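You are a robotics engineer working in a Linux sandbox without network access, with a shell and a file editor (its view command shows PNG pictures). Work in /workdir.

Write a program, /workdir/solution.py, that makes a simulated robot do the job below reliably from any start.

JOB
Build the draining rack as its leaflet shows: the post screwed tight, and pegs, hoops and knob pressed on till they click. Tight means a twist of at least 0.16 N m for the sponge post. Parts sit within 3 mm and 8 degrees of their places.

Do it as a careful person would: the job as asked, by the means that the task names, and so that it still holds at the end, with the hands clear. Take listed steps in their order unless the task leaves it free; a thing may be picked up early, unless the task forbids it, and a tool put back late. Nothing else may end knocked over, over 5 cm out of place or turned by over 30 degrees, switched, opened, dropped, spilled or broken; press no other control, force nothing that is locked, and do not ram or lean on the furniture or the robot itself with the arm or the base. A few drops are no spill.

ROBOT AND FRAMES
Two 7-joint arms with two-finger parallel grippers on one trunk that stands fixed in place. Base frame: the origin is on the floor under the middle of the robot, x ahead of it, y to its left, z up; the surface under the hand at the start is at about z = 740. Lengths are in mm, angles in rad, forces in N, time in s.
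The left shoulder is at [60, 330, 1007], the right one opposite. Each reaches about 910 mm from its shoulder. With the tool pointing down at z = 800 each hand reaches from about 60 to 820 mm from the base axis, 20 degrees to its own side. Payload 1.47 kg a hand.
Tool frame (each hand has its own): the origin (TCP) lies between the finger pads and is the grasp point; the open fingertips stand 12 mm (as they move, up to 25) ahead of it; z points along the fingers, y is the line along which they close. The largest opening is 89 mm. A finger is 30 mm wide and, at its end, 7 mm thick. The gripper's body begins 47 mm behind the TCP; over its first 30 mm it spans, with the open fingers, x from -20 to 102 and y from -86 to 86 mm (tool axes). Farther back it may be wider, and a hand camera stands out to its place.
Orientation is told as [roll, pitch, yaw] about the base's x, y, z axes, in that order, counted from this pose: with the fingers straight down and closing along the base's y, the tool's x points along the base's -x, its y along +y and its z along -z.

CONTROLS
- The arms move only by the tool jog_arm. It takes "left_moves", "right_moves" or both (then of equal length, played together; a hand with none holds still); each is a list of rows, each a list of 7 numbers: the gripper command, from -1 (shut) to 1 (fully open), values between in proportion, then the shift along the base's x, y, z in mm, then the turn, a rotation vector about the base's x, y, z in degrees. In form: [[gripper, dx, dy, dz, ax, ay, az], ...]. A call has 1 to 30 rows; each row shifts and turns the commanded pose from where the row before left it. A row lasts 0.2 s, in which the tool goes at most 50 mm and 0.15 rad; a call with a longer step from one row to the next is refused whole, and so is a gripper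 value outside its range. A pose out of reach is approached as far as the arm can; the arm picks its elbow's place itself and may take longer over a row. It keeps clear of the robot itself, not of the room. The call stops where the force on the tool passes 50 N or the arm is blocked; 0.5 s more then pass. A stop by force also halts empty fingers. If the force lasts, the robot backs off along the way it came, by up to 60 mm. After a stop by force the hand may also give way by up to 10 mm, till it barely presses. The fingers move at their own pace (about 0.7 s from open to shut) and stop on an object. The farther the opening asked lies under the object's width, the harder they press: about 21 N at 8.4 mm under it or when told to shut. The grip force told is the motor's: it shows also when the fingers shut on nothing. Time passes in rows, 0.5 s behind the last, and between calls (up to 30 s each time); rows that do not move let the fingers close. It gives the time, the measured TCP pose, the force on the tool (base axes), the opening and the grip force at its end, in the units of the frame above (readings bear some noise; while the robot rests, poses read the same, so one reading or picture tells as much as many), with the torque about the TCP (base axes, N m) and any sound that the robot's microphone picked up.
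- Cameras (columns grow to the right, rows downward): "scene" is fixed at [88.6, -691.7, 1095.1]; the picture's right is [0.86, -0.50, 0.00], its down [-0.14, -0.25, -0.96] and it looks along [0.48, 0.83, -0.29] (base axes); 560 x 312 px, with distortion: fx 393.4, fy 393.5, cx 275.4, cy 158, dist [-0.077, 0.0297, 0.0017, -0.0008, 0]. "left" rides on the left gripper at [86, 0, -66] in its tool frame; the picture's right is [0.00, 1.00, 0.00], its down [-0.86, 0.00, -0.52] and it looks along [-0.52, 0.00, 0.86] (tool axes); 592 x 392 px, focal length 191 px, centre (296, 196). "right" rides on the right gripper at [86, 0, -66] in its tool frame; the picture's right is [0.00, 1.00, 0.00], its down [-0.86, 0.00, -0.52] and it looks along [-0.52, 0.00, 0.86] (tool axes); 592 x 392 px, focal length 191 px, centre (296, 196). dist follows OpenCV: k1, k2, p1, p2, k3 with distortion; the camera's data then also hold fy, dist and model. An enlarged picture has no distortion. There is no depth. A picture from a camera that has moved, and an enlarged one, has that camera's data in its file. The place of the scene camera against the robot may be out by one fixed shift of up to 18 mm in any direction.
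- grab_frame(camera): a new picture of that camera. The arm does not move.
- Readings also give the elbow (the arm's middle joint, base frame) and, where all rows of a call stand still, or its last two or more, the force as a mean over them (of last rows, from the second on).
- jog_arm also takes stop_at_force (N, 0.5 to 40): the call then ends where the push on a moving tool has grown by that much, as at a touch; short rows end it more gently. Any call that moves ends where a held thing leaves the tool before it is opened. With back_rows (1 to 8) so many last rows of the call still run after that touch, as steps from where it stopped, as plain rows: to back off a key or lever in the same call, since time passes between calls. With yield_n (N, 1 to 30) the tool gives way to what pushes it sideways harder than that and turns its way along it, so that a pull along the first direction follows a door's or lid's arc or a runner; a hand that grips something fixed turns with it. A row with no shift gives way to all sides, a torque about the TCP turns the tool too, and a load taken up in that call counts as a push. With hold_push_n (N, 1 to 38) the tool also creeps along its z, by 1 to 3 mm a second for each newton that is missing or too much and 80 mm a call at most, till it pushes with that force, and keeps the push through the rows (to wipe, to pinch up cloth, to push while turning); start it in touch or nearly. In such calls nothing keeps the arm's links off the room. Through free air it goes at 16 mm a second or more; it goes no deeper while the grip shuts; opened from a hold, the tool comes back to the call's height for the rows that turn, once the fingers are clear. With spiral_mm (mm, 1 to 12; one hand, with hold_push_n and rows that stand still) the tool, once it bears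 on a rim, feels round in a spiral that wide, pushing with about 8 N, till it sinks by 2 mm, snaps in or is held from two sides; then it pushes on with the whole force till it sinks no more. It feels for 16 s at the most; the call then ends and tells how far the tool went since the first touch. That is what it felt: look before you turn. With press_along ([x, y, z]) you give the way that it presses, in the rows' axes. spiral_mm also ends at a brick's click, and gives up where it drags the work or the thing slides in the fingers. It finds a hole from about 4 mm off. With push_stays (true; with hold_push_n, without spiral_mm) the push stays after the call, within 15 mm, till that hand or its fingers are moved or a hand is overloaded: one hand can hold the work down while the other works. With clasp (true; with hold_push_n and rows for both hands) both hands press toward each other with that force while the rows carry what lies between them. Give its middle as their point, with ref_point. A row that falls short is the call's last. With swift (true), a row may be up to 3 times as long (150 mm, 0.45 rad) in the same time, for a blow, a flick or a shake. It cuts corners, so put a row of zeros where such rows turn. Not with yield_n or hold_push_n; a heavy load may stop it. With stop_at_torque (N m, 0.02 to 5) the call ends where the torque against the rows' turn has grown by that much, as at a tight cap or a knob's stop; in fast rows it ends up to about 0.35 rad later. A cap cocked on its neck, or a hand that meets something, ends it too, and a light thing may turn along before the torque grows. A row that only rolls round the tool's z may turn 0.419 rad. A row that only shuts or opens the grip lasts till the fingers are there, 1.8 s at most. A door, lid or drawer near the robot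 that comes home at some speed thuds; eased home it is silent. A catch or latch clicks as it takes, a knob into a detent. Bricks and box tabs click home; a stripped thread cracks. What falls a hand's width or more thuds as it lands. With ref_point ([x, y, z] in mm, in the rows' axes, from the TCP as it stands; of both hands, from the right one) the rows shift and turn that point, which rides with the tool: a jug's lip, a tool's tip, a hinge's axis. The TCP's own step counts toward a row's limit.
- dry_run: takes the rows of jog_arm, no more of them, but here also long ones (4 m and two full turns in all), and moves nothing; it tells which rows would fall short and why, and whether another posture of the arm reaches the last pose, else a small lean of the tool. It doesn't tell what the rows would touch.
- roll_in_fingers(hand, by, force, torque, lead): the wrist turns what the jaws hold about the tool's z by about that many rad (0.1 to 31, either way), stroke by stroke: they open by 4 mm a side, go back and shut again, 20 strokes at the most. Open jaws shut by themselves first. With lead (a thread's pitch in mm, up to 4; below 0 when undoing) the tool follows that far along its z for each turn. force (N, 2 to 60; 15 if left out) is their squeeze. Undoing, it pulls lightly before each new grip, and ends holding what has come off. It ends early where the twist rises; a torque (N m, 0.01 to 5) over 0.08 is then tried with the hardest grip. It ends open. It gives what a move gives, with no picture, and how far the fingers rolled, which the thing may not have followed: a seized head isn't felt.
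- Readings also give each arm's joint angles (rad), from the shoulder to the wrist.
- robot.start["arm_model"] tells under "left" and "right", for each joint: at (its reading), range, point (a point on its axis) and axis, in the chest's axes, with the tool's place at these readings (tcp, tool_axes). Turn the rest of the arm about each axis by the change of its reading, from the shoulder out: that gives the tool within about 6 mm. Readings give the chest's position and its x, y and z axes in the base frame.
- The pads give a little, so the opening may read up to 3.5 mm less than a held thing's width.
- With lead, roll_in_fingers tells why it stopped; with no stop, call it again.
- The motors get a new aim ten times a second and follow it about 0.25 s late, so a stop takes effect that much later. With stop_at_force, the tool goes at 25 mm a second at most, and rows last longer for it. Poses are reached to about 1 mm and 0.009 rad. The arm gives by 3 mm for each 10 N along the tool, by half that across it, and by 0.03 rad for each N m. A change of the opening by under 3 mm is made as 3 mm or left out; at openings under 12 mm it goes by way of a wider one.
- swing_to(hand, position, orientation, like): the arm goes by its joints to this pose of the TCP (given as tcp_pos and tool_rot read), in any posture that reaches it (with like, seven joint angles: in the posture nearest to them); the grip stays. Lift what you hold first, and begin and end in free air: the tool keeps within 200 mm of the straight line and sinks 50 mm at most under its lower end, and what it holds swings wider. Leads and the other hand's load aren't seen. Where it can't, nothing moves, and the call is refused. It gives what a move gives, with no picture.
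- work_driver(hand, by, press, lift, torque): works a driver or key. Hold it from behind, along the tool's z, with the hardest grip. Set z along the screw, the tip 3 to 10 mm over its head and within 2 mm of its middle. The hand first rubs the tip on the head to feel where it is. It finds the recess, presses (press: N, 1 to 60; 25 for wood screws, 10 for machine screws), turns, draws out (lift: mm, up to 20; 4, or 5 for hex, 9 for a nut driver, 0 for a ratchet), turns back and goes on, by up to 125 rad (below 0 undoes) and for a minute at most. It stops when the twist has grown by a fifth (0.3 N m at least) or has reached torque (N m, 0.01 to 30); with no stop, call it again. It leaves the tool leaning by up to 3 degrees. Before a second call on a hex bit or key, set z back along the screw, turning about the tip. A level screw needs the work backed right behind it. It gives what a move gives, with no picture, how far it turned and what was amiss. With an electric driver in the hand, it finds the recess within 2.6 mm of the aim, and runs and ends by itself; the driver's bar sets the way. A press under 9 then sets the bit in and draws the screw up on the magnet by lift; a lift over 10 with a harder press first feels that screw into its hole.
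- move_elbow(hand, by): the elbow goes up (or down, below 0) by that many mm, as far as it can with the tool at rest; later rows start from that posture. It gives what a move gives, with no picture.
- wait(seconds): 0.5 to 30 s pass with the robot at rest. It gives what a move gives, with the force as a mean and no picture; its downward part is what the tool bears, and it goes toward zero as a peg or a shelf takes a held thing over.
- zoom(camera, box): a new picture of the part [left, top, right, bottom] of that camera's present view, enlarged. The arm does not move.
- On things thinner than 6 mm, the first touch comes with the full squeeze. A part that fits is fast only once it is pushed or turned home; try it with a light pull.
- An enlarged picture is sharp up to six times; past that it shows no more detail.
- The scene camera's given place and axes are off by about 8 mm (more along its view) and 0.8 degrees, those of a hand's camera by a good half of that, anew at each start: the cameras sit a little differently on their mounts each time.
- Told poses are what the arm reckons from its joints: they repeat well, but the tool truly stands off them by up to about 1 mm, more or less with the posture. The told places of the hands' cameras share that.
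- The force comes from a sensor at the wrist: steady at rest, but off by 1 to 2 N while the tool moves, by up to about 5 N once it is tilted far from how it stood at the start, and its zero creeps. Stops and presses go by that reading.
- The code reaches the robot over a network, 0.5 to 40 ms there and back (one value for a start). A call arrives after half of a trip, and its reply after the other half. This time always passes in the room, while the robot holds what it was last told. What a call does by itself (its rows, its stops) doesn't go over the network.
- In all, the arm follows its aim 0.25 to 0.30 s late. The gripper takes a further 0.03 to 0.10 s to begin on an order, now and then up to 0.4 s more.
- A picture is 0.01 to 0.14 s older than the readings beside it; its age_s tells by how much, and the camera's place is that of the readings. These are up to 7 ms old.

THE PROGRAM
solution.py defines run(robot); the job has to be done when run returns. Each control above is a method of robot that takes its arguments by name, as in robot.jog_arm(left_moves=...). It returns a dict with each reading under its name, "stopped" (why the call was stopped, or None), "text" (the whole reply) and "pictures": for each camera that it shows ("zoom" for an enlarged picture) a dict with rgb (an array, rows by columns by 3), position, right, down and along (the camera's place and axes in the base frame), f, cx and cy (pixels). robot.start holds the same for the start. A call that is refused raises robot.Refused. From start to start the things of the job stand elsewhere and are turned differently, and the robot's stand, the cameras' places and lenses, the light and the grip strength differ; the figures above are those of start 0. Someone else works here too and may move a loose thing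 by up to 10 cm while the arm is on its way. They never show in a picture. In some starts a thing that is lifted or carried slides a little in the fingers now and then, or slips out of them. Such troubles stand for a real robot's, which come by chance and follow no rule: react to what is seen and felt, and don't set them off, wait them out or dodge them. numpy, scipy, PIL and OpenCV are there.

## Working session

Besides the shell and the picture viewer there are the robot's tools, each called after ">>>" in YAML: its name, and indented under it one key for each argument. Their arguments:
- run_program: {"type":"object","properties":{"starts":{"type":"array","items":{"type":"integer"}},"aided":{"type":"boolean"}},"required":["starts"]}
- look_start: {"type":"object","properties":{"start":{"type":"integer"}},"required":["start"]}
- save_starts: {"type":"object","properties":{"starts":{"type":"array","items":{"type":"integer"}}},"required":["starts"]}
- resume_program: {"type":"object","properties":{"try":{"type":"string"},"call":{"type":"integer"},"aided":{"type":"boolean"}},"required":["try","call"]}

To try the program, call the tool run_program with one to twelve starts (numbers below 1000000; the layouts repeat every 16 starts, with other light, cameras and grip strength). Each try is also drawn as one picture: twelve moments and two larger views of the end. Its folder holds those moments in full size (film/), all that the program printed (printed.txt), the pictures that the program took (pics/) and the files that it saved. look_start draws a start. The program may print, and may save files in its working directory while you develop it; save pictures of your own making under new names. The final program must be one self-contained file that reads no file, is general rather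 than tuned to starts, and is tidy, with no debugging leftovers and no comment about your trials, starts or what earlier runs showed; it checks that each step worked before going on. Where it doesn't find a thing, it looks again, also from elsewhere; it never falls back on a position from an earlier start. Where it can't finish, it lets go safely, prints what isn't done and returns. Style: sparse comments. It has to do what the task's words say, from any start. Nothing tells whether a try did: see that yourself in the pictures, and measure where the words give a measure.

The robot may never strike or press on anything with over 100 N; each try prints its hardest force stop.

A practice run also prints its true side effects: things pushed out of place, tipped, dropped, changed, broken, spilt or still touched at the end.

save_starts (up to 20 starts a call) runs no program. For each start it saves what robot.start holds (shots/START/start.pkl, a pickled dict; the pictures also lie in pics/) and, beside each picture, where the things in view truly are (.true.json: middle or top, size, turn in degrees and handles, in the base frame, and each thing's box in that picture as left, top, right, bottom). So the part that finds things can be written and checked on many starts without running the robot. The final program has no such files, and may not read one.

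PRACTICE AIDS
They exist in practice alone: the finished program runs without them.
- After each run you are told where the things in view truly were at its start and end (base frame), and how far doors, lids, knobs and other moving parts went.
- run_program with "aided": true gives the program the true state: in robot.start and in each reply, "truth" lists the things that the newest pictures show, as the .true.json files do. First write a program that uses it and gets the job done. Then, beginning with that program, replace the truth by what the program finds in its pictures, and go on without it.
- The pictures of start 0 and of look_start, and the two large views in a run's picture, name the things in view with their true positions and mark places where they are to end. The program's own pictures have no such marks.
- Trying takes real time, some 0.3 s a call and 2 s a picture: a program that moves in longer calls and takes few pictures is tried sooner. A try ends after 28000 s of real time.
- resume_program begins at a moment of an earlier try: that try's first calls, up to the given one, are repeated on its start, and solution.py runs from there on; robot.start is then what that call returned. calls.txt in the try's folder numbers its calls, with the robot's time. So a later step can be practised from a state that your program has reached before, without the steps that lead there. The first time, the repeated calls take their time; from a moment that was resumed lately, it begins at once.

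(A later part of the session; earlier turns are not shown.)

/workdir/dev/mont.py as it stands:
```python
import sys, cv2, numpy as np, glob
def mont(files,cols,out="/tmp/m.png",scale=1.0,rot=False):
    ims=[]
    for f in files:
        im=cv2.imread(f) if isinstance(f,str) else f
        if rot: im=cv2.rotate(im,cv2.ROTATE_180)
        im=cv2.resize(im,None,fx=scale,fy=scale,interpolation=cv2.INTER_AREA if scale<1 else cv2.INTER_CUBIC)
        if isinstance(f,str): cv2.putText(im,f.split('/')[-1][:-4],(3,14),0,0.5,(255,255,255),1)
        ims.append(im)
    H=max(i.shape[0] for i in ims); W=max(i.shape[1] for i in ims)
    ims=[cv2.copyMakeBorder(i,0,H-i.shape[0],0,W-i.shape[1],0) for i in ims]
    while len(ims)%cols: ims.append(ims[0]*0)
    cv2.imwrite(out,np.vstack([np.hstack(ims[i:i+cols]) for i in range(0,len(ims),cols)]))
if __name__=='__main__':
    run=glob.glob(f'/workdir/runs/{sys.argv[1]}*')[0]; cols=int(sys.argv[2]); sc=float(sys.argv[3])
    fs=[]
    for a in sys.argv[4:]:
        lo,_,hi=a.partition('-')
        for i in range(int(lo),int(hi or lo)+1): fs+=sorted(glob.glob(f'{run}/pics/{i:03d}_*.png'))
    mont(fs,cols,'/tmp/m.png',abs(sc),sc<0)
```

```bash
cd /workdir; cat src/a_math.py src/c_arm.py
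```

```text
"""Builds the draining rack. Lengths are in mm; poses are 4x4 matrices in the robot's base frame."""
from contextlib import suppress
from dataclasses import dataclass, replace
from functools import lru_cache

import cv2
import numpy as np
from scipy.spatial import ConvexHull
from scipy.spatial.transform import Rotation

TABLE = 740.0
X, Y, Z = np.eye(3)
DOWN = np.diag([-1.0, 1.0, -1.0])
inv = np.linalg.inv
norm = np.linalg.norm


class Trouble(Exception):
    """A step did not work out."""


class NoRoom(Trouble):
    """The hand can't get to a place."""


# ---------------------------------------------------------------- poses

def frame(rotation, position):
    rotation = np.asarray(rotation, float)
    pose = np.zeros(rotation.shape[:-2] + (4, 4))
    pose[..., :3, :3], pose[..., :3, 3], pose[..., 3, 3] = rotation, position, 1
    return pose


def shift(x=0.0, y=0.0, z=0.0):
    return frame(np.eye(3), (x, y, z))


def shifts(places):
    return frame(np.broadcast_to(np.eye(3), np.shape(places) + (3,)), places)


def spin(vector):
    return Rotation.from_rotvec(vector).as_matrix()


def turn(axis, degrees):
    return frame(spin(np.multiply.outer(np.radians(degrees), axis)), 0)


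def about(point, degrees):
    """A turn about the upright line through a point."""
    return shifts(point) @ turn(Z, degrees) @ inv(shifts(point))


def nudge(six):
    return frame(spin(six[3:]), six[:3])


def apply(pose, points):
    return points @ np.swapaxes(pose[..., :3, :3], -1, -2) + (pose[..., None, :3, 3] if np.ndim(points) > 1 else pose[..., :3, 3])


def unit(vector):
    return vector / np.maximum(norm(vector, axis=-1, keepdims=True), 1e-9)


def turn_between(a, b):
    return Rotation.from_matrix(b[..., :3, :3] @ np.swapaxes(a[..., :3, :3], -1, -2)).as_rotvec()


def angle_between(a, b):
    return np.degrees(np.arccos(np.clip(np.sum(a * b, -1), -1, 1)))


def wrap(angle, period=2 * np.pi):
    return (angle + period / 2) % period - period / 2


def split(pose):
    """A tool pose as position, lean from straight down (two numbers) and twist."""
    along = pose[..., :3, 2]
    axis = np.cross(-Z, along)
    lean = unit(axis) * np.arctan2(norm(axis, axis=-1), -along[..., 2])[..., None]
    rest = spin(-lean) @ pose[..., :3, :3] @ DOWN
    twist = np.arctan2(rest[..., 1, 0], rest[..., 0, 0])
    return np.concatenate([pose[..., :3, 3], lean[..., :2], twist[..., None]], -1)


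def join(six):
    flat = np.reshape(six, (-1, 6))
    rotation = spin(flat[:, 3:] * [1, 1, 0]) @ spin(flat[:, 3:] * Z) @ DOWN
    return frame(rotation, flat[:, :3]).reshape(np.shape(six)[:-1] + (4, 4))


# ---------------------------------------------------------------- the arms

ROW_SHIFT, ROW_TURN, ROW_ROLL = 46.0, 0.14, 0.4
FOLDED, STRETCH = 230.0, 647.0      # from the shoulder to the wrist
RESTING = [-0.25, -0.6, -0.35, 2.45, -0.2, 1.3, 0.0]    # joint angles with the elbow straight up, far from every limit
LENS = frame(np.array([[0, 1, 0], [-0.85574, 0, -0.5174], [-0.5174, 0, 0.85574]]).T, (86, 0, -66))


def duration(change):
    """How many rows a change of position, lean and twist takes."""
    return np.maximum(norm(change[..., :3], axis=-1) / ROW_SHIFT, 1.1 * norm(change[..., 3:], axis=-1) / ROW_TURN)


def paced(way, slowness=1.0):
    """Poses along a way, one row apart."""
    way = np.array(way)
    clock = np.r_[0, np.cumsum(duration(np.diff(way, axis=0)) * slowness + 1e-6)]
    ticks = np.linspace(0, clock[-1], int(clock[-1] + 0.98) + 1)
    return join(np.stack([np.interp(ticks, clock, column) for column in way.T], 1))


class Arm:
    def __init__(self, robot, readings, side):
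        self.robot, self.readings, self.side = robot, readings, side
        self.outward = 1 if side == "left" else -1
        model = robot.start["arm_model"][side]
        chest = frame(np.array(readings["chest axes"]).T, readings["chest position"])
        self.zero, self.limits = np.array(model["at"]), np.array(model["range"])
        self.pivots = apply(chest, np.array(model["point"]))
        self.axes = unit(np.array(model["axis"]) @ chest[:3, :3].T)
        self.tool = chest @ frame(np.array(model["tool_axes"]).T, model["tcp"])
        self.asked = 89.0
        self.lens = robot.start["pictures"][side]
        self.stand, self.mount, self.drift = np.eye(4), np.eye(4), np.eye(4)
        self.white = np.full(3, 200.0)
        self.idle = np.zeros(3)         # the force that was read before the last touch
        self.heard = ""

    def read(self, name):
        return np.array(self.readings[f"{self.side}_{name}"], float)

    @property
    def told(self):
        return frame(Rotation.from_euler("xyz", self.read("tool_rot")).as_matrix() @ DOWN, self.read("tcp_pos"))

    @property
    def pose(self):
        told = self.told
        return self.stand @ frame(self.drift[:3, :3] @ told[:3, :3], self.drift[:3, 3] + told[:3, 3])

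    @property
    def opening(self):
        return float(self.read("grip_width"))

    @property
    def roll(self):
        return self.read("joint angles")[6] * self.outward

    @property
    def contorted(self):
        joints = self.read("joint angles")
        return joints[5] < 0 or abs(joints[[0, 2, 4]]).max() > 2.2

    def wrist(self, poses):
        flange, along = apply(poses, -247 * Z), poses[..., :3, 2]
        inward = self.pivots[0] - flange
        return flange + 76 * unit(inward - along * np.sum(inward * along, -1, keepdims=True))

    def forward(self, joints):
        """Tool pose, joint axes and joint places for a batch of joint angles."""
        chain, axes, pivots = np.tile(np.eye(4), (len(joints), 1, 1)), [], []
        for axis, pivot, angle in zip(self.axes, self.pivots, (joints - self.zero).T):
            axes.append(chain[:, :3, :3] @ axis)
            pivots.append(apply(chain, pivot))
            rotation = spin(np.outer(angle, axis))
            chain = chain @ frame(rotation, pivot - rotation @ pivot)
        return chain @ self.tool, np.stack(axes, 1), np.stack(pivots, 1)

    def follow(self, paths, joints):
        """For a batch of paths: the joint angles at the end, the least room (rad) left to a joint's limit, and the wrist's way."""
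        joints = np.broadcast_to(joints, (len(paths), 7)).copy()
        room, wrists = np.full(len(paths), np.inf), []
        for step in range(paths.shape[1]):
            goal = paths[:, step]
            for _ in range(3):
                pose, axes, pivots = self.forward(joints)
                error = np.hstack([(goal - pose)[:, :3, 3] / 300, turn_between(pose, goal)])
                jacobian = np.dstack([np.cross(axes, pose[:, None, :3, 3] - pivots) / 300, axes])
                gain = jacobian.transpose(0, 2, 1) @ jacobian + 1e-3 * np.eye(6)
                joints += np.clip((jacobian @ np.linalg.solve(gain, error[..., None]))[..., 0], -0.5, 0.5)
            left = np.minimum(joints - self.limits[:, 0], self.limits[:, 1] - joints).min(1)
            span = norm(pivots[:, 4] - pivots[:, 0], axis=1)
            left = np.minimum(left, np.minimum((STRETCH - span) / 60, (span - FOLDED) / 200))
            room = np.minimum(room, np.where(norm(error, axis=1) > 0.02, -1, left))
            wrists.append(pivots[:, 4])
        return joints, room, np.stack(wrists, 1)

    def course(self, goals):
        """Where the tool is and its change to some goal poses, twisting the way round that the last joint allows."""
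        start = split(self.pose)
        change = split(goals) - start
        bearings = [np.arctan2(*(apply(pose, -150 * Z) - self.pivots[0])[..., 1::-1].T) for pose in (self.pose, goals)]
        roll = self.roll + bearings[0] - bearings[1]
        change[..., 5] = wrap(roll + change[..., 5]) - roll
        return start, change

    def strain(self, goals, terrain, least=0.08):
        """A cost for coming down on each goal from above; infinite where the joints, the wrist or the elbow have no room."""
        start, change = self.course(shift(z=110) @ goals)
        paths = join(start + change[:, None] * np.linspace(0, 1, 9)[1:, None])
        joints = self.follow(paths[:, :-1], self.read("joint angles"))[0]
        joints, room, wrists = self.follow(np.stack([paths[:, -1], shift(z=55) @ goals, goals], 1), joints)
        over, elbow = -terrain.depth(wrists, "wrist"), self.forward(joints)[2][:, 3, 2]
        cost = 3 * np.maximum(0.4 - room, 0) + 0.06 * abs(change[:, 5]) + ramp(over, 75, 52)
        return np.where((room > least) & (over > 52) & (elbow > TABLE + 205), cost, np.inf)

    def line(self, goal, rows=1):
        start, change = self.course(goal)
        return join(start + change * np.linspace(0, 1, max(rows, int(duration(change)) + 1) + 1)[:, None])

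    def rows(self, path):
        if len(path) < 2:
            return []
        steps = np.hstack([np.diff(path[:, :3, 3], axis=0), np.degrees(turn_between(path[:-1], path[1:]))])
        return [[self.asked / 44.5 - 1, *step] for step in steps.tolist()]

    def rolls(self, to):
        """Rows that only roll the wrist, until its last joint stands at this angle."""
        count = int(abs(to - self.roll) / ROW_ROLL) + 1
        return self.rows(self.pose @ turn(Z, np.degrees(np.linspace(0, self.roll - to, count + 1))))

    def call(self, name, **arguments):
        try:
            reply = getattr(self.robot, name)(**arguments)
        except self.robot.Refused as refusal:
            raise Trouble(f"{name} was refused: {refusal}") from None
        self.readings.update(reply)
        self.heard += str(reply.get("heard") or "")
        return reply

    def jog(self, rows, **options):
        """Plays rows and tells why they were stopped, if they were."""
        for first in range(0, len(rows), 30):
            stopped = self.call("jog_arm", **{f"{self.side}_moves": rows[first:first + 30]}, **options)["stopped"]
            if stopped:
                return stopped
        return None

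    def reaches(self, path):
        """Whether the arm would get to the end of a path, if need be after lifting its elbow."""
        rows = self.rows(path[np.unique(np.linspace(0, len(path) - 1, 25).round().astype(int))])

        def falls_short():
            return bool(rows) and f" {len(rows)} (" in self.call("dry_run", **{f"{self.side}_moves": rows})["text"]

        if not falls_short():
            return True
        self.call("move_elbow", hand=self.side, by=300)
        return not falls_short()

    def move(self, goal, rows=1, **options):
        return self.jog(self.rows(self.line(goal, rows)), **options)

    @property
    def parking(self):
        return join(np.array([310, 520 * self.outward, 1000, 0, 0, np.pi]))

    @property
    def rested(self):
        return abs(self.read("joint angles") - RESTING)[:6].max() < 0.6

    def rest(self):
        """Swings the arm through free air into its resting posture."""
        if not self.rested:
            with suppress(Trouble):
                self.call("swing_to", hand=self.side, position=self.parking[:3, 3].tolist(), orientation=[0, 0, np.pi], like=RESTING)

    def grip(self, opening):
        self.asked = float(np.clip(opening, 0, 89))
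        self.move(self.pose)

    def lower(self, by, force, step=2.0):
        """Goes straight down until the push has grown by this force; tells whether it has."""
        goal, self.idle = shift(z=-by) @ self.pose, self.read("contact_force")
        touched = self.move(goal, int(by / step) + 1, stop_at_force=force)
        short = (self.pose - goal)[2, 3]
        if not touched and short > 3:       # the arm's aim now lies below the tool
            self.move(shift(z=short) @ self.pose)
        return bool(touched)

    def bear(self, force, depth):
        """Pushes down step by step, giving way to the sides, up to a force, a depth or a click; then eases off."""
        start, sent, self.heard = self.pose, np.zeros(6), ""
        for _ in range(int(force + depth) // 2 + 4):
            excess = self.read("contact_force") - self.idle - (force + 1) * Z
            if self.heard or excess[2] > -1 or (start - self.pose)[2, 3] > depth:
                break
            step = np.r_[np.clip(excess * (0.35, 0.35, 0.8), -2.5, 2.5), np.degrees(turn_between(self.pose, start))]
            if self.jog([[self.asked / 44.5 - 1, *step.tolist()]]):
                return
            sent += step
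        gone = np.r_[(self.pose - start)[:3, 3], np.degrees(turn_between(start, self.pose))]
        self.jog([[self.asked / 44.5 - 1, *((gone - sent) / 2).tolist()]] * 2)

    def twist(self, point):
        """The torque (N m) that the hand feels about the upright line through a point."""
        self.call("wait", seconds=0.5)
        return self.read("ft_torque")[2] + np.cross(self.pose[:3, 3] - point, self.read("contact_force"))[2] / 1000

    def look(self, points=None, margin=0):
        """A picture from this hand; given some points, an enlarged one of them and of what lies within a margin of them."""
        if points is None:
            view = View(self, self.call("grab_frame", camera=self.side)["pictures"][self.side])
        else:
            seen, size = apply(inv(self.pose @ LENS @ self.mount), points), np.array(self.lens["rgb"].shape[1::-1])
            scale = self.lens["f"] / np.maximum(seen[:, 2:], 40)
            low, high = ((seen[:, :2] - margin) * scale).min(0), ((seen[:, :2] + margin) * scale).max(0)
            half = size / 2 * np.clip(((high - low) / size).max(), 0.3, 1)
            centre = np.clip((low + high + size) / 2, half, size - half)
            view = View(self, self.call("zoom", camera=self.side, box=np.r_[centre - half, centre + half].tolist())["pictures"]["zoom"])
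        tool, told = view.told @ inv(LENS), self.told
        self.drift = frame(tool[:3, :3] @ told[:3, :3].T, (tool - told)[:3, 3])
        return view


def move_both(arms, goals):
    count = max(len(arm.line(goal)) - 1 for arm, goal in zip(arms, goals))
    rows = {f"{arm.side}_moves": arm.rows(arm.line(goal, count)) for arm, goal in zip(arms, goals)}
    for first in range(0, count, 30):
        if arms[0].call("jog_arm", **{name: moves[first:first + 30] for name, moves in rows.items()})["stopped"]:
            return
```

```bash
cd /workdir; cat src/d_vision.py; cat dev/hooks.py; cat dev/env.py
```

```text
# ---------------------------------------------------------------- pictures

EDGE_WEIGHTS = {"green": (-1, 1, 0), "red": (1, -1, 0), "orange": (1, -0.5, -0.5), "yellow": (0.5, 0.5, -1), "blue": (-1, 0, 1),
                "grey": (-0.3, -0.4, -0.2), "black": (-0.3, -0.4, -0.2), "white": (0.3, 0.4, 0.2)}
HUES = {"red": (1.2, -0.17), "orange": (0.58, -0.6), "yellow": (0.12, -0.8), "green": (-0.46, -0.8), "blue": (-0.33, 0.5)}


def ramp(value, zero, one):
    return np.clip((value - zero) / (one - zero), 0, 1)


class View:
    """A picture from a hand's camera."""

    def __init__(self, arm, picture):
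        self.arm, self.rgb = arm, picture["rgb"]
        self.f, self.centre = picture["f"], np.array([picture["cx"], picture["cy"]]) - 0.5
        u, _, v = np.linalg.svd(np.array([picture["right"], picture["down"], picture["along"]]).T)
        self.told = frame(u @ v, picture["position"])
        self.opening = arm.opening
        self.smooth = cv2.GaussianBlur(self.rgb.astype(np.float32), (0, 0), 0.7)

    @property
    def pose(self):
        return self.arm.stand @ self.told @ self.arm.mount

    @property
    def tool(self):
        return self.arm.stand @ self.told @ inv(LENS)

    def pixels(self, points):
        return points[..., :2] / np.maximum(points[..., 2:], 5) * self.f + self.centre

    def project(self, points):
        return self.pixels(apply(inv(self.pose), points))

    def contains(self, pixels, border=3):
        return ((pixels > border) & (pixels < np.array(self.rgb.shape[1::-1]) - 1 - border)).all(-1)

    def cover(self, solids, grow=0):
        """The pixels that these solids cover."""
        mask, to_camera = np.zeros(self.rgb.shape[:2], np.uint8), inv(self.pose)
        for solid in solids:
            corners = apply(to_camera, solid)
            if corners[:, 2].max() > 5:
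                cv2.fillConvexPoly(mask, cv2.convexHull(np.round(self.pixels(corners) * 8).astype(np.int32)), 1, shift=3)
        return cv2.dilate(mask, disc(grow))

    def hand(self, body=True):
        return self.cover(placed(self.tool, gripper_solids(self.opening)[:None if body else -1]), 2 + self.f / 100)

    @lru_cache(12)
    def shows(self, colour):
        """How much each pixel looks like this colour, from 0 to 1; "thing" is whatever is not table, floor or wall."""
        rgb = self.smooth / np.float32(self.arm.white) + 0.03
        light, chroma = rgb.mean(2), np.log(rgb[..., ::2] / rgb[..., 1:2])
        depth = norm(chroma, axis=2)

        def hue(nominal, tolerance):
            return ramp(angle_between(unit(chroma), unit(np.array(nominal))), tolerance + 10, tolerance)

        if colour in HUES:
            return hue(HUES[colour], 25 if colour == "blue" else 10) * ramp(depth / norm(HUES[colour]), 0.2, 0.5)
        if colour == "grey":
            return ramp(light, 0.8, 0.68) * ramp(depth, 0.5, 0.3)
        ground = cv2.medianBlur(np.uint8(np.clip(light * 150, 0, 255)), 2 * int(self.f / (8 if colour == "black" else 20)) + 1) / 150
        if colour == "black":
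            return ramp(light, 0.65, 0.45) * ramp(depth, 0.5, 0.3) * ramp(light / (ground + 0.01), 0.98, 0.78)
        grain = ramp(cv2.GaussianBlur(abs(light - ground) / (ground + 0.05), (0, 0), self.f / 160), 0.02, 0.08)
        if colour == "steel":
            return grain * ramp(cv2.dilate(depth, disc(2)), 0.35, 0.22) * ramp(cv2.GaussianBlur(light, (0, 0), 2), 0.5, 0.65)
        return np.maximum(ramp(light, 0.6, 0.45), np.maximum(grain, ramp(depth, 0.2, 0.35)) * (1 - hue((0.5, -0.85), 15) * ramp(depth, 0.1, 0.2)))


def disc(radius):
    return cv2.getStructuringElement(cv2.MORPH_ELLIPSE, (2 * int(radius) + 1,) * 2)


def sample(image, pixels):
    pixels = np.float32(pixels).reshape(len(pixels), -1, 2)
    return cv2.remap(image, pixels[..., 0], pixels[..., 1], cv2.INTER_LINEAR, borderMode=cv2.BORDER_REPLICATE)


class Outline:
    """The outline of some solids in one view. place(x) gives their pose for the parameters x of a fit."""

    def __init__(self, view, solids, colour, place, hidden=None, error=0.15):
        self.view, self.solids, self.place, self.error = view, solids, place, error
        self.hidden = view.hand() if hidden is None else hidden
        self.image = view.smooth @ np.float32(EDGE_WEIGHTS[colour]) if colour in EDGE_WEIGHTS else view.smooth

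    def to_camera(self, x):
        return inv(self.view.pose) @ self.place(x)

    def trace(self, x):
        """Points on the visible outline, their pixels and the outward normals there."""
        view, to_camera = self.view, self.to_camera(x)
        self.scale = view.f / max(apply(to_camera, np.mean([s.mean(0) for s in self.solids], 0))[2], 50)
        points, normals, union = [], [], np.zeros(view.rgb.shape[:2], np.uint8)
        for solid in self.solids:
            pixels = view.pixels(apply(to_camera, solid))
            order = cv2.convexHull(np.float32(pixels), returnPoints=False)[:, 0]
            cv2.fillConvexPoly(union, np.round(pixels[order] * 8).astype(np.int32), 1, shift=3)
            order = np.r_[order, order[0]]
            sides = np.diff(pixels[order], axis=0)
            length = np.r_[0, np.cumsum(norm(sides, axis=1))]
            at = np.linspace(0, length[-1], int(np.clip(length[-1] / max(2, self.scale), 6, 300)), endpoint=False) + 1e-3
            points.append(np.stack([np.interp(at, length, column) for column in solid[order].T], 1))
            normals.append(unit(sides[np.searchsorted(length[:-1], at) - 1][:, ::-1] * (1, -1)))
        points, normals = np.vstack(points), np.vstack(normals)
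        pixels = view.pixels(apply(to_camera, points))
        seen = (view.contains(pixels) & (sample(union, np.round(pixels + 1.6 * normals))[:, 0] == 0)
                & (sample(self.hidden, np.round(pixels))[:, 0] == 0))
        return points[seen], pixels[seen], normals[seen]

    def match(self, x, reach):
        """Looks for an edge within reach (mm) of each outline point."""
        self.points, pixels, self.normals = self.trace(x)
        self.edges, self.strength = pixels, np.zeros(len(pixels))
        if not len(pixels):
            return
        reach = max(2, round(reach * self.scale))
        steps = np.arange(-reach - 1, reach + 1.1, 0.5)
        values = sample(self.image, pixels[:, None] + self.normals[:, None] * steps[:, None])
        drop, steps = values[:, :-4] - values[:, 4:], steps[2:-2]
        if drop.ndim == 3:
            drop = norm(drop, axis=2) / 2
        best = np.argmax(drop * np.exp(-0.5 * (steps / reach) ** 2), 1).clip(1, len(steps) - 2)
        before, self.strength, after = (drop[np.arange(len(best)), best + k] for k in (-1, 0, 1))
        peak = np.clip(0.5 * (before - after) / np.minimum(before - 2 * self.strength + after, -1e-6), -1, 1)
        self.edges = pixels + self.normals * (steps[best] + 0.5 * peak)[:, None]

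    def misfit(self, x):
        pixels = self.view.pixels(apply(self.to_camera(x), self.points))
        return ((pixels - self.edges) * self.normals).sum(1) / self.scale

    def agrees(self, x):
        return (self.strength > 5) & (abs(self.misfit(x)) < max(0.5, 0.8 / self.scale))


def fit(outlines, spread, reaches=(4, 2, 1), start=0.0):
    """Parameters, each expected within its spread of zero, that lay the outlines on edges; and the share that lies on one."""
    spread = np.array(spread, float)
    x = start / np.maximum(spread, 1e-9)
    for reach in reaches:
        for outline in outlines:
            outline.match(x * spread, reach)

        def misfit(x):
            return np.concatenate([outline.misfit(x * spread) for outline in outlines])

        trust = np.concatenate([np.clip(o.strength / 10 - 0.3, 0, 1) / (len(o.points) + 15) / o.error ** 2 for o in outlines])
        now = misfit(x)
        slope = np.array([misfit(x + 0.01 * e) - now if e @ spread else 0 * now for e in np.eye(len(x))]).T / 0.01
        step = np.zeros(len(x))
        for width in reach / np.array([1, 2, 3, 4, 4, 4]):
            weight = trust / (1 + ((now + slope @ step) / width) ** 2) ** 2
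            step = -np.linalg.solve(slope.T * weight @ slope + np.eye(len(x)), slope.T @ (weight * now) + x)
        x = x + step
    agree = np.concatenate([outline.agrees(x * spread) for outline in outlines])
    return x * spread, agree.sum() / (len(agree) + 4)




# ---- dev hooks
import pickle as _pk, time as _time, traceback as _tb, sys as _sys
np.set_printoptions(precision=1, suppress=True, linewidth=200)
_log = open('log.txt', 'w'); _n = [0]; _J = [None]; _print = print
def L(*a):
    _print(f"[{_n[0]} {_J[0].arms[0].readings['t']:.0f}]", *a, file=_log, flush=True)
def print(*a):
    L('PRINT', *a)
    if str(a[0]).startswith(('The rack', 'Stopped', 'While')): _print(f"[{_n[0]}]", *[str(x)[:70] for x in a])
def _wrap(cls, name, before=None, after=None):
    f = getattr(cls, name)
    def g(self, *a, **k):
        if before: before(self, *a, **k)
        r = f(self, *a, **k)
        if after: after(self, r, *a, **k)
        return r
    setattr(cls, name, g)
def _state(j):
    return dict(base=j.base, leaflet=j.leaflet and j.leaflet.pose, loose=[(p.kind.name, p.pose) for p in j.loose], astray=[p.askew for p in j.loose],
                fitted=[STEPS.index(s) for s in j.fitted], fast=[STEPS.index(s) for s in j.fast], lost=j.lost and (j.lost.kind.name, j.lost.pose),
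                hold=j.hold, area=j.area, bounds=j.bounds, busy=j.busy and j.busy.side,
                move=j.move and (j.move.part.kind.name, dict(j.move.grip.__dict__)), call=_n[0],
                arms={a.side: dict(stand=a.stand, mount=a.mount, drift=a.drift, white=a.white, asked=a.asked) for a in j.arms},
                readings={k: v for k, v in j.arms[0].readings.items() if k not in ('pictures', 'text', 'truth', 'arm_model')})
def _called(arm, r, name, **k):
    _n[0] += 1
    if 'pictures' in r and name in ('zoom', 'grab_frame'):
        p = dict(list(r['pictures'].values())[0]); p['rgb'] = cv2.imencode('.png', p['rgb'])[1]
        f = _sys._getframe(); st = []
        while f: st.append(f.f_code.co_name); f = f.f_back
        with open('views.pkl', 'ab') as o: _pk.dump(dict(pic=p, side=arm.side, state=_state(_J[0]), stack=[s for s in st if s not in ('g', '_called', 'call', 'look')], truth=r.get('truth')), o)
    elif name == 'dry_run':
        if 'short' in r['text']: L('   DRY', len(k[arm.side + '_moves']), r['text'][26:][-170:])
    elif name == 'swing_to': L('   SWING', arm.read('joint angles'))
    elif name == 'move_elbow': L('   ELBOW', arm.read('elbow'), arm.read('joint angles'))
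    else:
        s = arm.side; opts = {a[:9]: b for a, b in k.items() if not a.endswith('moves') and a != 'press_along'}
        if name != 'wait' and opts and opts != {'stop_at_f': 7} or r.get('stopped') or r.get('heard'):
            L('   ', s[0], len(k.get(s + '_moves', ())), *[f'{a}={b}' for a, b in opts.items()], arm.pose[:3, 3], 'F', arm.read('contact_force'), 'w', arm.opening, (r.get('stopped') or '')[:170].replace('the force on the tool changed by as much as was asked', 'TOUCH').replace('stopped in ', '').split('; the commanded')[0], r.get('heard') or '')
_wrap(Arm, 'call', after=_called)
_wrap(Arm, 'twist', after=lambda a, r, p: L('    twist %.3f' % r, 'roll %.2f' % a.roll))
_wrap(Arm, 'grip', after=lambda a, r, w: L('    grip %.0f' % w, a.opening, a.read('finger_force'), a.pose[:3, 3], a.read('contact_force')))
_wrap(Job, '__init__', after=lambda j, r, robot: _J.__setitem__(0, j))
def _move(j, m, *a):
    if not m: return L('NO MOVE')
    g = m.grip
    L('MOVE', m.part.kind.name, m.part.middle, m.arm.side, 'lean %.0f%s skew %d' % (angle_between(g.pose[:3, 2], -Z), '+' if g.pose[2, 0] > -.01 else '-', g.skew), 'cost %.1f' % m.cost, 'final' if m.final else 'IMPROVISED' if m.goal is None else m.goal[:3, 3])
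_wrap(Job, 'choose', after=_move)
_wrap(Job, 'clearing', after=lambda j, m, *a: L('  CLEARING', m and m.part.kind.name, m and m.goal is not None and m.goal[:3, 3]))
_wrap(Planner, 'stroke', after=lambda p, r, *a: L('  stroke', r and (r[0].side, r[1][:3, 3], r[1][:3, 2], r[2])))
_wrap(Job, 'find_rack', after=lambda j, r: L('  base', j.base[:3, 3], np.degrees(np.arctan2(j.base[1, 0], j.base[0, 0])).round(1)))
def _dump(j, seat):
    with open('states.pkl', 'ab') as o: _pk.dump(dict(_state(j), step=STEPS.index(seat), clutter=cv2.imencode('.png', j.clutter)[1], model={a.side: (a.zero, a.limits, a.pivots, a.axes, a.tool, a.lens['f']) for a in j.arms}), o)
_seat = [None]
def _step(j, seat):
    _seat[0] = seat; L('STEP', STEPS.index(seat), seat.kind.name)
_wrap(Job, 'do', before=_step)
for _name in ('unwind', 'survey', 'search', 'find_rack', 'put_down', 'set_aside', 'insert', 'press', 'screw', 'tighten', 'draw', 'make_room'):
    _wrap(Job, _name, before=lambda j, *a, _name=_name, **k: L(' ' + _name))
for _name in ('fill', 'search', 'sits'):
    _wrap(Job, _name, before=lambda j, *a: _dump(j, _seat[0]))
_wrap(Job, 'get_bearings', after=lambda j, r: L('stock', j.base[:2, 3], [(p.kind.name.split()[-1], *p.middle[:2].round().astype(int).tolist()) for p in j.loose]))
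_wrap(Job, 'search', after=lambda j, r: print('found', j.found.kind.name, j.found.middle, j.found.pose[:3, 2] * 10, j.found.astray, j.found.askew))
_wrap(Job, 'sits', after=lambda j, r, seat: r or print('NOT SITTING', seat.kind.name))
_cand = candidates
def candidates(*a):
    r = _cand(*a); L('  candidates', [('%.2f' % s, p.middle.round().tolist(), (p.pose[:3, 2] * 10).round().tolist(), int(p.askew)) for s, p in r[:4]]); return r
_fit = fit; _last = []
def fit(outlines, spread, reaches=(4, 2, 1), start=0.0):
    x, q = _fit(outlines, spread, reaches, start); f = _sys._getframe(1); who = f.f_code.co_name
    if who == 'refine': who = f.f_back.f_code.co_name
    if who == 'sight_load': _last.append(q)
    elif who.startswith(('sight', 'sits', 'peek')): L('  ', who, 'q %.2f' % q, 'n', sum(len(o.points) for o in outlines), np.where(np.array(spread) < .3, np.degrees(x), x)[np.array(spread) > 0])
    return x, q
_sl = Job.sight_load
def _sight_load(j, view):
    h = j.hold; _last.clear(); r = _sl(j, view); c = j.move.grip.centre; d = inv(h @ c) @ j.hold @ c
    L('   sight_load q %.2f/%.2f' % (_last[0], max(_last)), d[:3, 3], np.degrees(Rotation.from_matrix(d[:3, :3]).as_rotvec())); return r
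Job.sight_load = _sight_load
def _rel(arm):
    j = _J[0]; seat = _seat[0]
    if j.hold is None or j.base is None: return arm.pose[:3, 3]
    p = arm.pose @ j.hold; return np.r_[(p - j.base @ seat.pose)[:3, 3], np.degrees(p[:2, 2])]
_bear = Arm.bear; _jog = Arm.jog; _trace = []
def bear(arm, force, depth):
    a = _rel(arm); _trace[:] = [1]; _bear(arm, force, depth)
    L('    bear', force, a, '->', _rel(arm), 'F', arm.read('contact_force') - arm.idle, arm.heard); L('       ', *_trace[1:]); _trace.clear()
def jog(arm, rows, **k):
    r = _jog(arm, rows, **k)
    if _trace: f = arm.read('contact_force') - arm.idle; _trace.append('%.1f:%.0f(%.1f)' % (_rel(arm)[2] % 100, f[2], norm(f[:2])))
    return r
Arm.bear, Arm.jog = bear, jog
_sr = Job.sight_rack
def _sight_rack(j, view, *a):
    r = _sr(j, view, *a); seat = _seat[0]
    if _sys._getframe(2).f_code.co_name == 'sits' and seat.kind in (PEG, HOOP):
        part = Part(seat.kind, j.base @ seat.pose); others = [o for o in j.things() if norm((o.middle - part.middle)[:2]) > 3]
        x, q = _fit([Outline(view, seat.kind.solids, seat.kind.colour, moved(part.pose, part.pose[:3, 3]), screens([view], part, others)[0])], (.3, .3, 1, .05, .05, 0), (5, 3, 2, 1))
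        L('   TILT q %.2f' % q, x[:3], np.degrees([x[4], -x[3]]))
    return r
Job.sight_rack = _sight_rack
_run = run
def run(robot):
    t0 = _time.time()
    try: dev_run(robot) if 'dev_run' in globals() else _run(robot)
    except Exception: _print(_tb.format_exc()[-250:]); L(_tb.format_exc())
    _print('wall %.0f sim %.0f' % (_time.time() - t0, _J[0].arms[0].readings['t']))
import glob,sys,types,pickle,time
sys.path.insert(0,'/workdir/dev')
for _f in sorted(glob.glob('/workdir/src/[a-z]_*.py')): exec(compile(open(_f).read(),_f,'exec'))
from mont import mont
np.set_printoptions(precision=2,suppress=True,linewidth=190)
KINDS={k.name:k for k in KIT}
class FakeArm:
    def __init__(s,side,st=None,opening=89):
        s.side=side; s.mount=s.stand=np.eye(4); s.white=None; s.opening=opening
        if st: s.__dict__.update(st)
def pickles(path):
    out=[]
    with open(path,'rb') as f:
        while True:
            try: out.append(pickle.load(f))
            except EOFError: return out
def rundir(run): return glob.glob(f'/workdir/runs/{run}*')[0]
_E={}
def load_views(run,c0=0,c1=1e9,keep=lambda e:True):
    if run not in _E: _E.clear(); _E[run]=pickles(rundir(run)+'/views.pkl')
    E=_E[run]; last=E[-1]['state']; V=[]
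    for e in E:
        if not(c0<=e["state"]["call"]<=c1 and keep(e)): continue
        st=e['state']; s=e['side']; p=dict(e['pic']); p['rgb']=cv2.imdecode(p['rgb'],1)
        a=FakeArm(s,last['arms'][s],st['readings'][s+'_grip_width']); v=View(a,p); v.state=st; v.stack=e['stack']; v.truth=e['truth']; v.call=st['call']; V.append(v)
    return V
def fake_job(st):
    j=Job.__new__(Job); j.base=st['base']; j.leaflet=Part(LEAFLET,st['leaflet']); j.loose=[Part(KINDS[n],p) for n,p in st['loose']]
    j.fitted=[STEPS[i] for i in st['fitted']]; j.hold=st['hold']; j.found=j.lost=None; j.fast=[]; j.misses=[]; j.area=st['area']; j.bounds=st['bounds']; j.move=None
    if st['move']: k=KINDS[st['move'][0]]; j.move=types.SimpleNamespace(part=Part(k,np.eye(4)),grip=Grip(**st['move'][1]) if isinstance(st['move'][1],dict) else GRIPS[k][st['move'][1]])
    return j
def draw(view,outs,xs,S=1,crop=None):
    im=cv2.resize(view.rgb[...,::-1],None,fx=S,fy=S,interpolation=cv2.INTER_CUBIC); allp=[]
    for o,x in zip(outs,xs):
        if o.view is not view: continue
        o.match(x,1); ok=o.agrees(x); px=(view.pixels(apply(o.to_camera(x),o.points))+.5)*S-.5; allp+=list(px)
        for (u,v),k in zip(px,ok):
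            if 0<=u<im.shape[1]-1 and 0<=v<im.shape[0]-1: cv2.circle(im,(int(round(u)),int(round(v))),S//3,(255,255,0) if k else (255,0,255),-1)
    if crop and allp:
        a=np.maximum(np.min(allp,0)-crop,0).astype(int); b=(np.max(allp,0)+crop).astype(int); im=im[a[1]:b[1],a[0]:b[0]]
    return im
def show_parts(view,parts,S=1,crop=None):
    return draw(view,[Outline(view,p.kind.solids,p.kind.colour,lambda x,p=p:p.pose) for p in parts],[None]*len(parts),S,crop)
def real_job(S):
    j=fake_job(S); j.clutter=cv2.imdecode(S['clutter'],0); j.arms=[]; rd=dict(S['readings'])
    for side in('left','right'):
        a=Arm.__new__(Arm); a.side=side; a.readings=rd; a.outward=1 if side=='left' else -1
        a.zero,a.limits,a.pivots,a.axes,a.tool,_=S['model'][side]; a.__dict__.update(S['arms'][side]); j.arms.append(a)
    j.planner=Planner(j.arms); j.busy=None; return j
def rack_overlay(v,j,S=2,crop=None):
    outs=[Outline(v,s,'white',lambda x:j.base) for s in(STUD_TOPS,RING_TOP)]+[Outline(v,p.kind.solids,p.kind.colour,lambda x,p=p:p.pose) for p in j.rack()]
    if j.hold is not None: outs.append(Outline(v,j.move.part.kind.solids,j.move.part.kind.colour,lambda x:v.tool@j.hold))
    return draw(v,outs,[None]*len(outs),S,crop)

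def state_at(run,call): return [s for s in pickles(rundir(run)+'/states.pkl') if s['call']<=call][-1]
def true(v,name): return [t for t in v.truth or () if name in t['name']]
def sheet(ims,cols=3,size=(592,392)):
    ims=[cv2.resize(i,size) if size else i for i in ims]; h=max(i.shape[0] for i in ims); w=max(i.shape[1] for i in ims)
    ims=[np.pad(i,((0,h-i.shape[0]),(0,w-i.shape[1]),(0,0))) for i in ims]; ims+=[ims[0]*0]*(-len(ims)%cols)
    cv2.imwrite('/tmp/m.png',np.vstack([np.hstack(ims[k:k+cols]) for k in range(0,len(ims),cols)]))

def crop(v,p,r=28,size=196):
    c=v.project(np.array(p,float)[None])[0]; k=r*v.f/apply(inv(v.pose),np.array(p,float))[2]
    M=np.array([[size/2/k,0,size/2-c[0]*size/2/k],[0,size/2/k,size/2-c[1]*size/2/k]]); im=cv2.warpAffine(v.rgb[...,::-1],M,(size,size),flags=cv2.INTER_CUBIC)
    im=np.uint8(255*(im/255)**0.7); cv2.putText(im,str(v.call),(2,12),0,.4,(255,255,255)); return im
```

```bash
cd /workdir; cat src/g_plan.py; sed -n 268,283p src/h_job.py
```

```text
# ---------------------------------------------------------------- ways to hold and to move a part

PAD = 15.5
STILL, BACK = np.eye(4), shift(z=-15)


@dataclass(eq=False)
class Grip:
    pose: np.ndarray        # of the tool, in the part's frame
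    centre: np.ndarray      # between the pads: x along them, y across them, z along the part
    width: float
    price: float
    fits: bool              # whether the part can be fitted in this grip
    skew: float = 0.0       # degrees by which the shutting fingers have to swing the part round
    play: float = 14.0      # how much wider than the part the fingers open

    @property
    def gap(self):
        return self.width + self.play

    def on(self, poses):
        return about((poses @ self.centre)[..., :3, 3], self.skew) @ poses @ self.pose


def make_grip(lean, corner, out, height, width, heading=0, side=1, price=0.0, fits=True):
    """The tool leans by lean from the part's axis; the pads' upper (1) or lower (-1) corner is at this height and this far out from it."""
    pose = (turn(Z, heading) @ shift(out, 0, height) @ turn(Y, -lean) @ frame(np.diag([side, -side, -1]), 0)
            @ shift(-side * corner * PAD, 0, -fingertip(width)))
    centre = turn(Z, heading) @ shift(z=height - corner * 5)
    return Grip(pose, centre, width, price + 0.008 * min(lean, 45) + 0.15 * (side < 0), fits)


def from_above(height, width, headings=(0,), leans=(0, 15, 30, 45), **more):
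    return [make_grip(lean, -1, -PAD * (1 - 0.85 * lean / 45) * np.cos(np.radians(lean)), height, width, heading, side, **more)
            for lean in leans for side in ((1, -1) if lean else (1,)) for heading in headings]


def from_aside(middle, bite, width, leans, headings=(0,), **more):
    """Grips on a lying part: the pads meet it about a middle height and reach down past its axis by bite."""
    grips = []
    for lean in leans:
        corner = 1 if lean <= 90 else -1
        slope = np.tan(np.radians(min(lean, 180 - lean, 89)))
        height = middle + corner * min(PAD, bite * (slope - 1 / slope) / 2)
        grips += [make_grip(lean, corner, bite, height, width, heading, side, **more) for heading in headings for side in (1, -1)]
    return grips


def hoop_grips():
    """On the bar and a little way into one bend, so that the hoop can't swing; a lying hoop is taken by a leg."""
    grips = [make_grip(lean, -1, 0.32 * lean - 25.5, 66 - 0.3 * lean, 5.7, 90, side) for lean in (0, 15, 30, 45) for side in (1, -1)]
    grips.append(make_grip(0, -1, -5.5, 66, 5.7, 90))
    for grip in grips:
        grip.centre = turn(Z, 90) @ shift(z=75)
    legs = from_aside(44, 4, 5.7, (45, 60, 90), range(-30, 31, 15), fits=False)
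    return grips + carried(legs, shift(y=35)) + carried(legs, shift(y=-35))


def carried(grips, pose):
    return [replace(grip, pose=pose @ grip.pose, centre=pose @ grip.centre, fits=False) for grip in grips]


def skewed(grips, *plays):
    return [replace(grip, skew=side * skew, play=play, price=grip.price + skew / 20, fits=False)
            for grip in grips for skew, play in zip((22, 45), plays) for side in (-1, 1)]


def shallow(*places):
    """Grips with just the fingertips, at places (height, width) along a part that lies among other things."""
    return [grip for middle, width in places for grip in from_aside(middle, 2.5, width, (55, 90, 125), price=1.5, fits=False)]


def tumbling(kind, width):
    """Grips with which a short part is turned a quarter, from either end to its side or back."""
    grips = [make_grip(lean, -1, min(width / 2 - 0.3 - 2 * PAD * np.cos(np.radians(lean)), -3), 0.3, width, side=side, price=0.5, fits=False)
             for lean, side in ((54, 1), (36, -1))]
    return grips + carried(grips, kind.overturn)


GRIPS = {
    PEG: from_aside(45, 7, 13.4, (45, 55, 65, 75)) + from_aside(45, 7, 13.4, (30, 90, 110, 135, 150), fits=False)
    + skewed(from_aside(50, 7, 13.4, (55, 70, 120, 135)), 26, 63) + from_above(38, 13.6) + shallow((8, 26.4), (34, 14), (58, 12.8)),
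    TIP: from_above(3, 18.5) + from_aside(11, 7, 18.5, (60, 75)) + from_aside(9, 7, 18.5, (90, 120), fits=False)
    + tumbling(TIP, 18.5) + shallow((9, 18.5)) + from_above(10, 18.5, leans=(0, 30), price=1.5),
    HOOP: hoop_grips(),
    POST: from_above(54, 12.7, leans=(0,)) + from_above(54, 12.7, leans=(15, 30), fits=False) + shallow((33, 17.7), (70, 12.7))
    + from_aside(44, 9, 17.7, (30, 45, 55, 65, 75, 90, 110, 135, 150), fits=False) + skewed(from_aside(45, 9, 17.7, (45, 65, 120, 140)), 36, 62),
    DISH: from_above(3, 60) + tumbling(DISH, 60) + from_above(8, 60, leans=(0, 30), price=1.5),
    HANGER: from_above(2.5, 46.8, range(0, 60, 15), (0, 15, 30)) + tumbling(HANGER, 46.8),
    KNOB: from_above(8, 21, leans=(0, 15, 30)) + tumbling(KNOB, 21) + shallow((10, 21)),
    BEAKER: from_above(55, 58) + from_aside(60, 10, 58, (45, 60)) + from_aside(25, 10, 58, (90, 120, 135), fits=False),
    DIVIDER: from_above(81, 15.5, range(0, 90, 15), (0, 15, 30)) + from_aside(98, 11, 15.5, (30, 45, 55), fits=False)
    + from_aside(94, 6, 15.5, (75, 90), fits=False),
}
FOOT_GRIPS = from_above(6.5, 30, leans=(32, 40))
FINGERTIPS = np.array([make_grip(lean, -1, -2 if lean else -PAD, 0, 0).pose for lean in (0, 15, 30)])


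def alike(kind, pose):
    """The poses in which a part of this kind looks as it does in the given one."""
    count = kind.folds or 24
    return pose @ turn(Z, np.arange(count) * 360 / count)


def pinches(kind, count, dice):
    """Random lines along which a part can be pinched, across its round pieces or from end to end: frames (y along it) and width."""
    for solid in kind.solids:
        rings = solid.reshape(2, -1, 3)
        start, end = rings.mean(1)
        length, radius = norm(end - start), norm(rings - rings.mean(1, keepdims=True), axis=2).mean()
        if len(solid) > 8 and length > 6:
            axes = frame(Rotation.align_vectors([end - start], [Z])[0].as_matrix(), start) @ turn(Z, dice.uniform(0, 360, count))
            yield axes @ shifts(np.outer(dice.uniform(2, length - 2, count), Z)), 2 * radius
    if kind.ends and kind.height < 25:
        places = np.outer(dice.uniform(0, np.max(kind.solids[0][:, 0]) - 3, count), X) + kind.height / 2 * Z
        yield turn(Z, dice.uniform(0, 360, count)) @ shifts(places) @ turn(X, 90), kind.height


class Planner:
    def __init__(self, arms):
        self.arms, self.failed = arms, []

    def costs(self, arm, poses, openings, terrain, cant=1.0):
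        """What it costs to bring the hand to each of these tool poses; cant limits how far its jaws may be from level."""
        cost = np.full(len(poses), np.inf)
        lean = angle_between(poses[:, :3, 2], -Z)
        able = np.flatnonzero((lean < 77) & (abs(poses[:, 2, 1]) < cant) & (norm(arm.wrist(poses) - arm.pivots[0], axis=1) < STRETCH + 10))
        if len(able):
            cost[able] = terrain.crowding(arm, poses[able], openings) + (lean[able] / 70) ** 4
        for other, pose in self.failed:
            cost += 2 * (other is arm) * (norm((poses - pose)[:, :3, 3], axis=1) < 110) * (norm(turn_between(pose, poses), axis=1) < 0.3)
        return cost

    def best(self, arms, tools, openings, terrain, *stages):
        """The arm and the tool pose, out of some, for which all stages of a motion come cheapest."""
        tools = tools.reshape(-1, 4, 4)
        costs = np.tile(angle_between(tools[:, :3, 2], -Z) / 20, (len(arms), 1))
        for arm, cost in zip(arms, costs):
            for stage in stages:
                cost += self.costs(arm, stage @ tools, openings, terrain)
                if np.isfinite(cost).any():
                    cost[np.isfinite(cost)] += arm.strain(stage @ tools[np.isfinite(cost)], terrain)
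        if not np.isfinite(costs).any():
            raise NoRoom("there is no room for the hand")
        side, index = np.unravel_index(costs.argmin(), costs.shape)
        return arms[side], tools[index]

    def options(self, kind, poses, terrain, ways):
        """For each of a part's poses and each way (arm, grip) to hold it: the least cost, and the tool's pose for it."""
        variants = np.array([alike(kind, pose) for pose in poses])
        tools = np.array([np.concatenate([grip.on(variants[:1]), variants[1:] @ grip.pose]) for _, grip in ways])
        cost = np.array([self.costs(arm, tool.reshape(-1, 4, 4), (grip.width, grip.gap), terrain, 0.15).reshape(tool.shape[:2])
                         for (arm, grip), tool in zip(ways, tools)])
        for arm in self.arms:
            chosen = np.isfinite(cost) & np.array([other is arm for other, _ in ways])[:, None, None]
            if chosen.any():
                cost[chosen] += arm.strain(tools[chosen], terrain)
        best = cost.argmin(2)[..., None, None, None]
        return cost.min(2).T, np.swapaxes(np.take_along_axis(tools, best, 2)[:, :, 0], 0, 1)

    def plan(self, part, terrain, busy, seat=None, rests=()):
        """The first move on the cheapest way to a part's seat, by way of rests on the table if need be; without a seat, to a rest."""
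        ways = [(arm, grip) for arm in self.arms for grip in GRIPS[part.kind]
                if grip.fits or len(rests) and not (grip.skew and part.astray)]
        cost, tools = self.options(part.kind, [part.pose, *rests] + [seat] * (seat is not None), terrain, ways)
        togo = np.zeros(len(cost) - 1)
        if seat is not None:
            cost[-1, [not grip.fits for _, grip in ways]] = togo[:-1] = np.inf
        legs = cost[:, None] + cost[None, 1:] + [2 + grip.price + 0.3 * (arm is not busy) for arm, grip in ways]
        leg = legs.min(2)
        for _ in range(3):
            togo = np.minimum(togo, (leg[1:] + togo).min(1))
        stop = np.argmin(leg[0] + togo)
        way = legs[0, stop].argmin()
        arm, grip = ways[way]
        return Move(leg[0, stop] + togo[stop], part, arm, grip, tools[0, way], tools[stop + 1, way] @ inv(grip.pose), stop == len(rests))

    def improvise(self, part, terrain):
        """The best of many random grips for lifting a part out of a tight place, if any of them fits."""
        dice, points, moves = np.random.default_rng(len(self.failed)), skin(part.solids, 2 + part.kind.height / 30), []
        count = 60000 // (len(part.kind.solids) + 1)
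        for centres, width in pinches(part.kind, count, dice):
            centres = part.pose @ centres @ turn(Y, dice.uniform(0, 360, count))
            out, bite, tip = dice.uniform(-13, 13, count), dice.uniform(2.5, 10, count), fingertip(width)
            tools, openings = centres @ shifts(np.c_[out, 0 * out, bite - tip]), (round(width), round(width + 8))
            price = 0.02 * norm(centres[:, :3, 3] - part.middle, axis=1) - 0.15 * bite + 0.03 * abs(out) + 3 * abs(tools[:, 2, 1])
            for arm in self.arms:
                cost = price + self.costs(arm, tools, openings, terrain, 0.6)
                best = np.argsort(cost)[:min(300, np.isfinite(cost).sum())]
                x, y, z = np.moveaxis(apply(inv(tools[best]), points), -1, 0)
                best = best[~((abs(x) < PAD + 2) & (z < tip + 1.5) & (abs(y) > width / 2 + 1.2) | (z < -34)).any(1)]
                if len(best):
                    cost = cost[best] + terrain.crowding(arm, tools[best] @ BACK, openings) + arm.strain(tools[best], terrain)
                    tool, centre = tools[best[cost.argmin()]], centres[best[cost.argmin()]]
                    grip = Grip(inv(part.pose) @ tool, inv(part.pose) @ centre, width, 0, False, play=8)
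                    moves.append(Move(cost.min(), part, arm, grip, tool, None, False))
        return min((move for move in moves if np.isfinite(move.cost)), key=lambda move: move.cost, default=None)

    def stroke(self, part, terrain, ground):
        """How the shut fingertips can rake a part towards more room, if they can: the arm, its first pose and the way."""
        dice, count, top = np.random.default_rng(len(self.failed)), 30000, np.vstack(part.solids)[:, 2].max()
        ways = np.arange(0, 71, 5)[:, None, None] * spin(np.outer(np.arange(24) * np.pi / 12, Z))[:, 0]
        points = apply(part.pose, core(part.kind))
        stuck = (ground.depth((points + ways[:, :, None])[..., None, :], 0) > 2).mean(2)
        gain = terrain.room(part.middle + ways, top + 15) - 0.1 * ways[..., 0]
        gain = np.where(np.maximum.accumulate(stuck) < stuck[0] + 0.04, gain - gain[0], 0)
        pick = dice.integers(24, size=count)
        ways, gain = ways[gain.argmax(0), np.arange(24)][pick], gain.max(0)[pick]
        rear = ((part.middle - points) @ unit(ways).T).max(0)
        behind, down = dice.uniform(0.4 * rear, rear + 10), dice.uniform(2, 16, count)
        tools = join(np.c_[np.zeros((count, 3)), dice.uniform(-1.1, 1.1, (count, 2)), dice.uniform(-np.pi, np.pi, count)])
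        corners = apply(tools, box((-14.5, 14.5), (-6, 6), [fingertip(0)]))
        tools[:, :3, 3] = part.middle * (1, 1, 0) + np.outer(top - down, Z) - unit(ways) * behind[:, None]
        tools[:, :3, 3] -= corners[np.arange(count), corners[..., 2].argmin(1)]
        ways, strokes = ways + unit(ways) * np.maximum(behind - rear, 0)[:, None], []
        for arm in self.arms:
            cost = np.where(gain > 5, -0.25 * gain - 0.4 * down, np.inf)
            for share in np.linspace(0, 1, 5):
                free = np.isfinite(cost)
                cost[free] += self.costs(arm, shifts(share * ways[free]) @ tools[free], (0,), terrain) / 3
            best = np.argsort(cost)[:min(100, np.isfinite(cost).sum())]
            if len(best):
                cost = cost[best] + arm.strain(tools[best], terrain) + arm.strain(shifts(ways[best]) @ tools[best], terrain)
                strokes.append((cost.min(), arm, tools[best[cost.argmin()]], ways[best[cost.argmin()]]))
        return min((stroke for stroke in strokes if np.isfinite(stroke[0])), key=lambda stroke: stroke[0], default=[None])[1:]


@dataclass(eq=False)
class Move:
    cost: float
    part: Part
    arm: Arm
    grip: Grip
    pick: np.ndarray        # the tool's pose for taking the part
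    goal: np.ndarray        # the part's pose at the end; None if any free place will do
    final: bool             # whether that is its seat
    def travel(self, arm, *goals):
        """Goes to the first of some goals that the arm can get to, if need be by way of its resting posture."""
        if self.go(arm, *goals):
            return
        if not arm.rested:
            self.unwind(arm)
            if self.go(arm, *goals):
                return
        self.planner.failed.append((arm, goals[-1]))
        raise Trouble(f"the {arm.side} hand can't get there")

    def rise(self):
        if self.busy and not self.go(self.busy, self.busy.pose):
            self.unwind(self.busy)

    def park(self):
```

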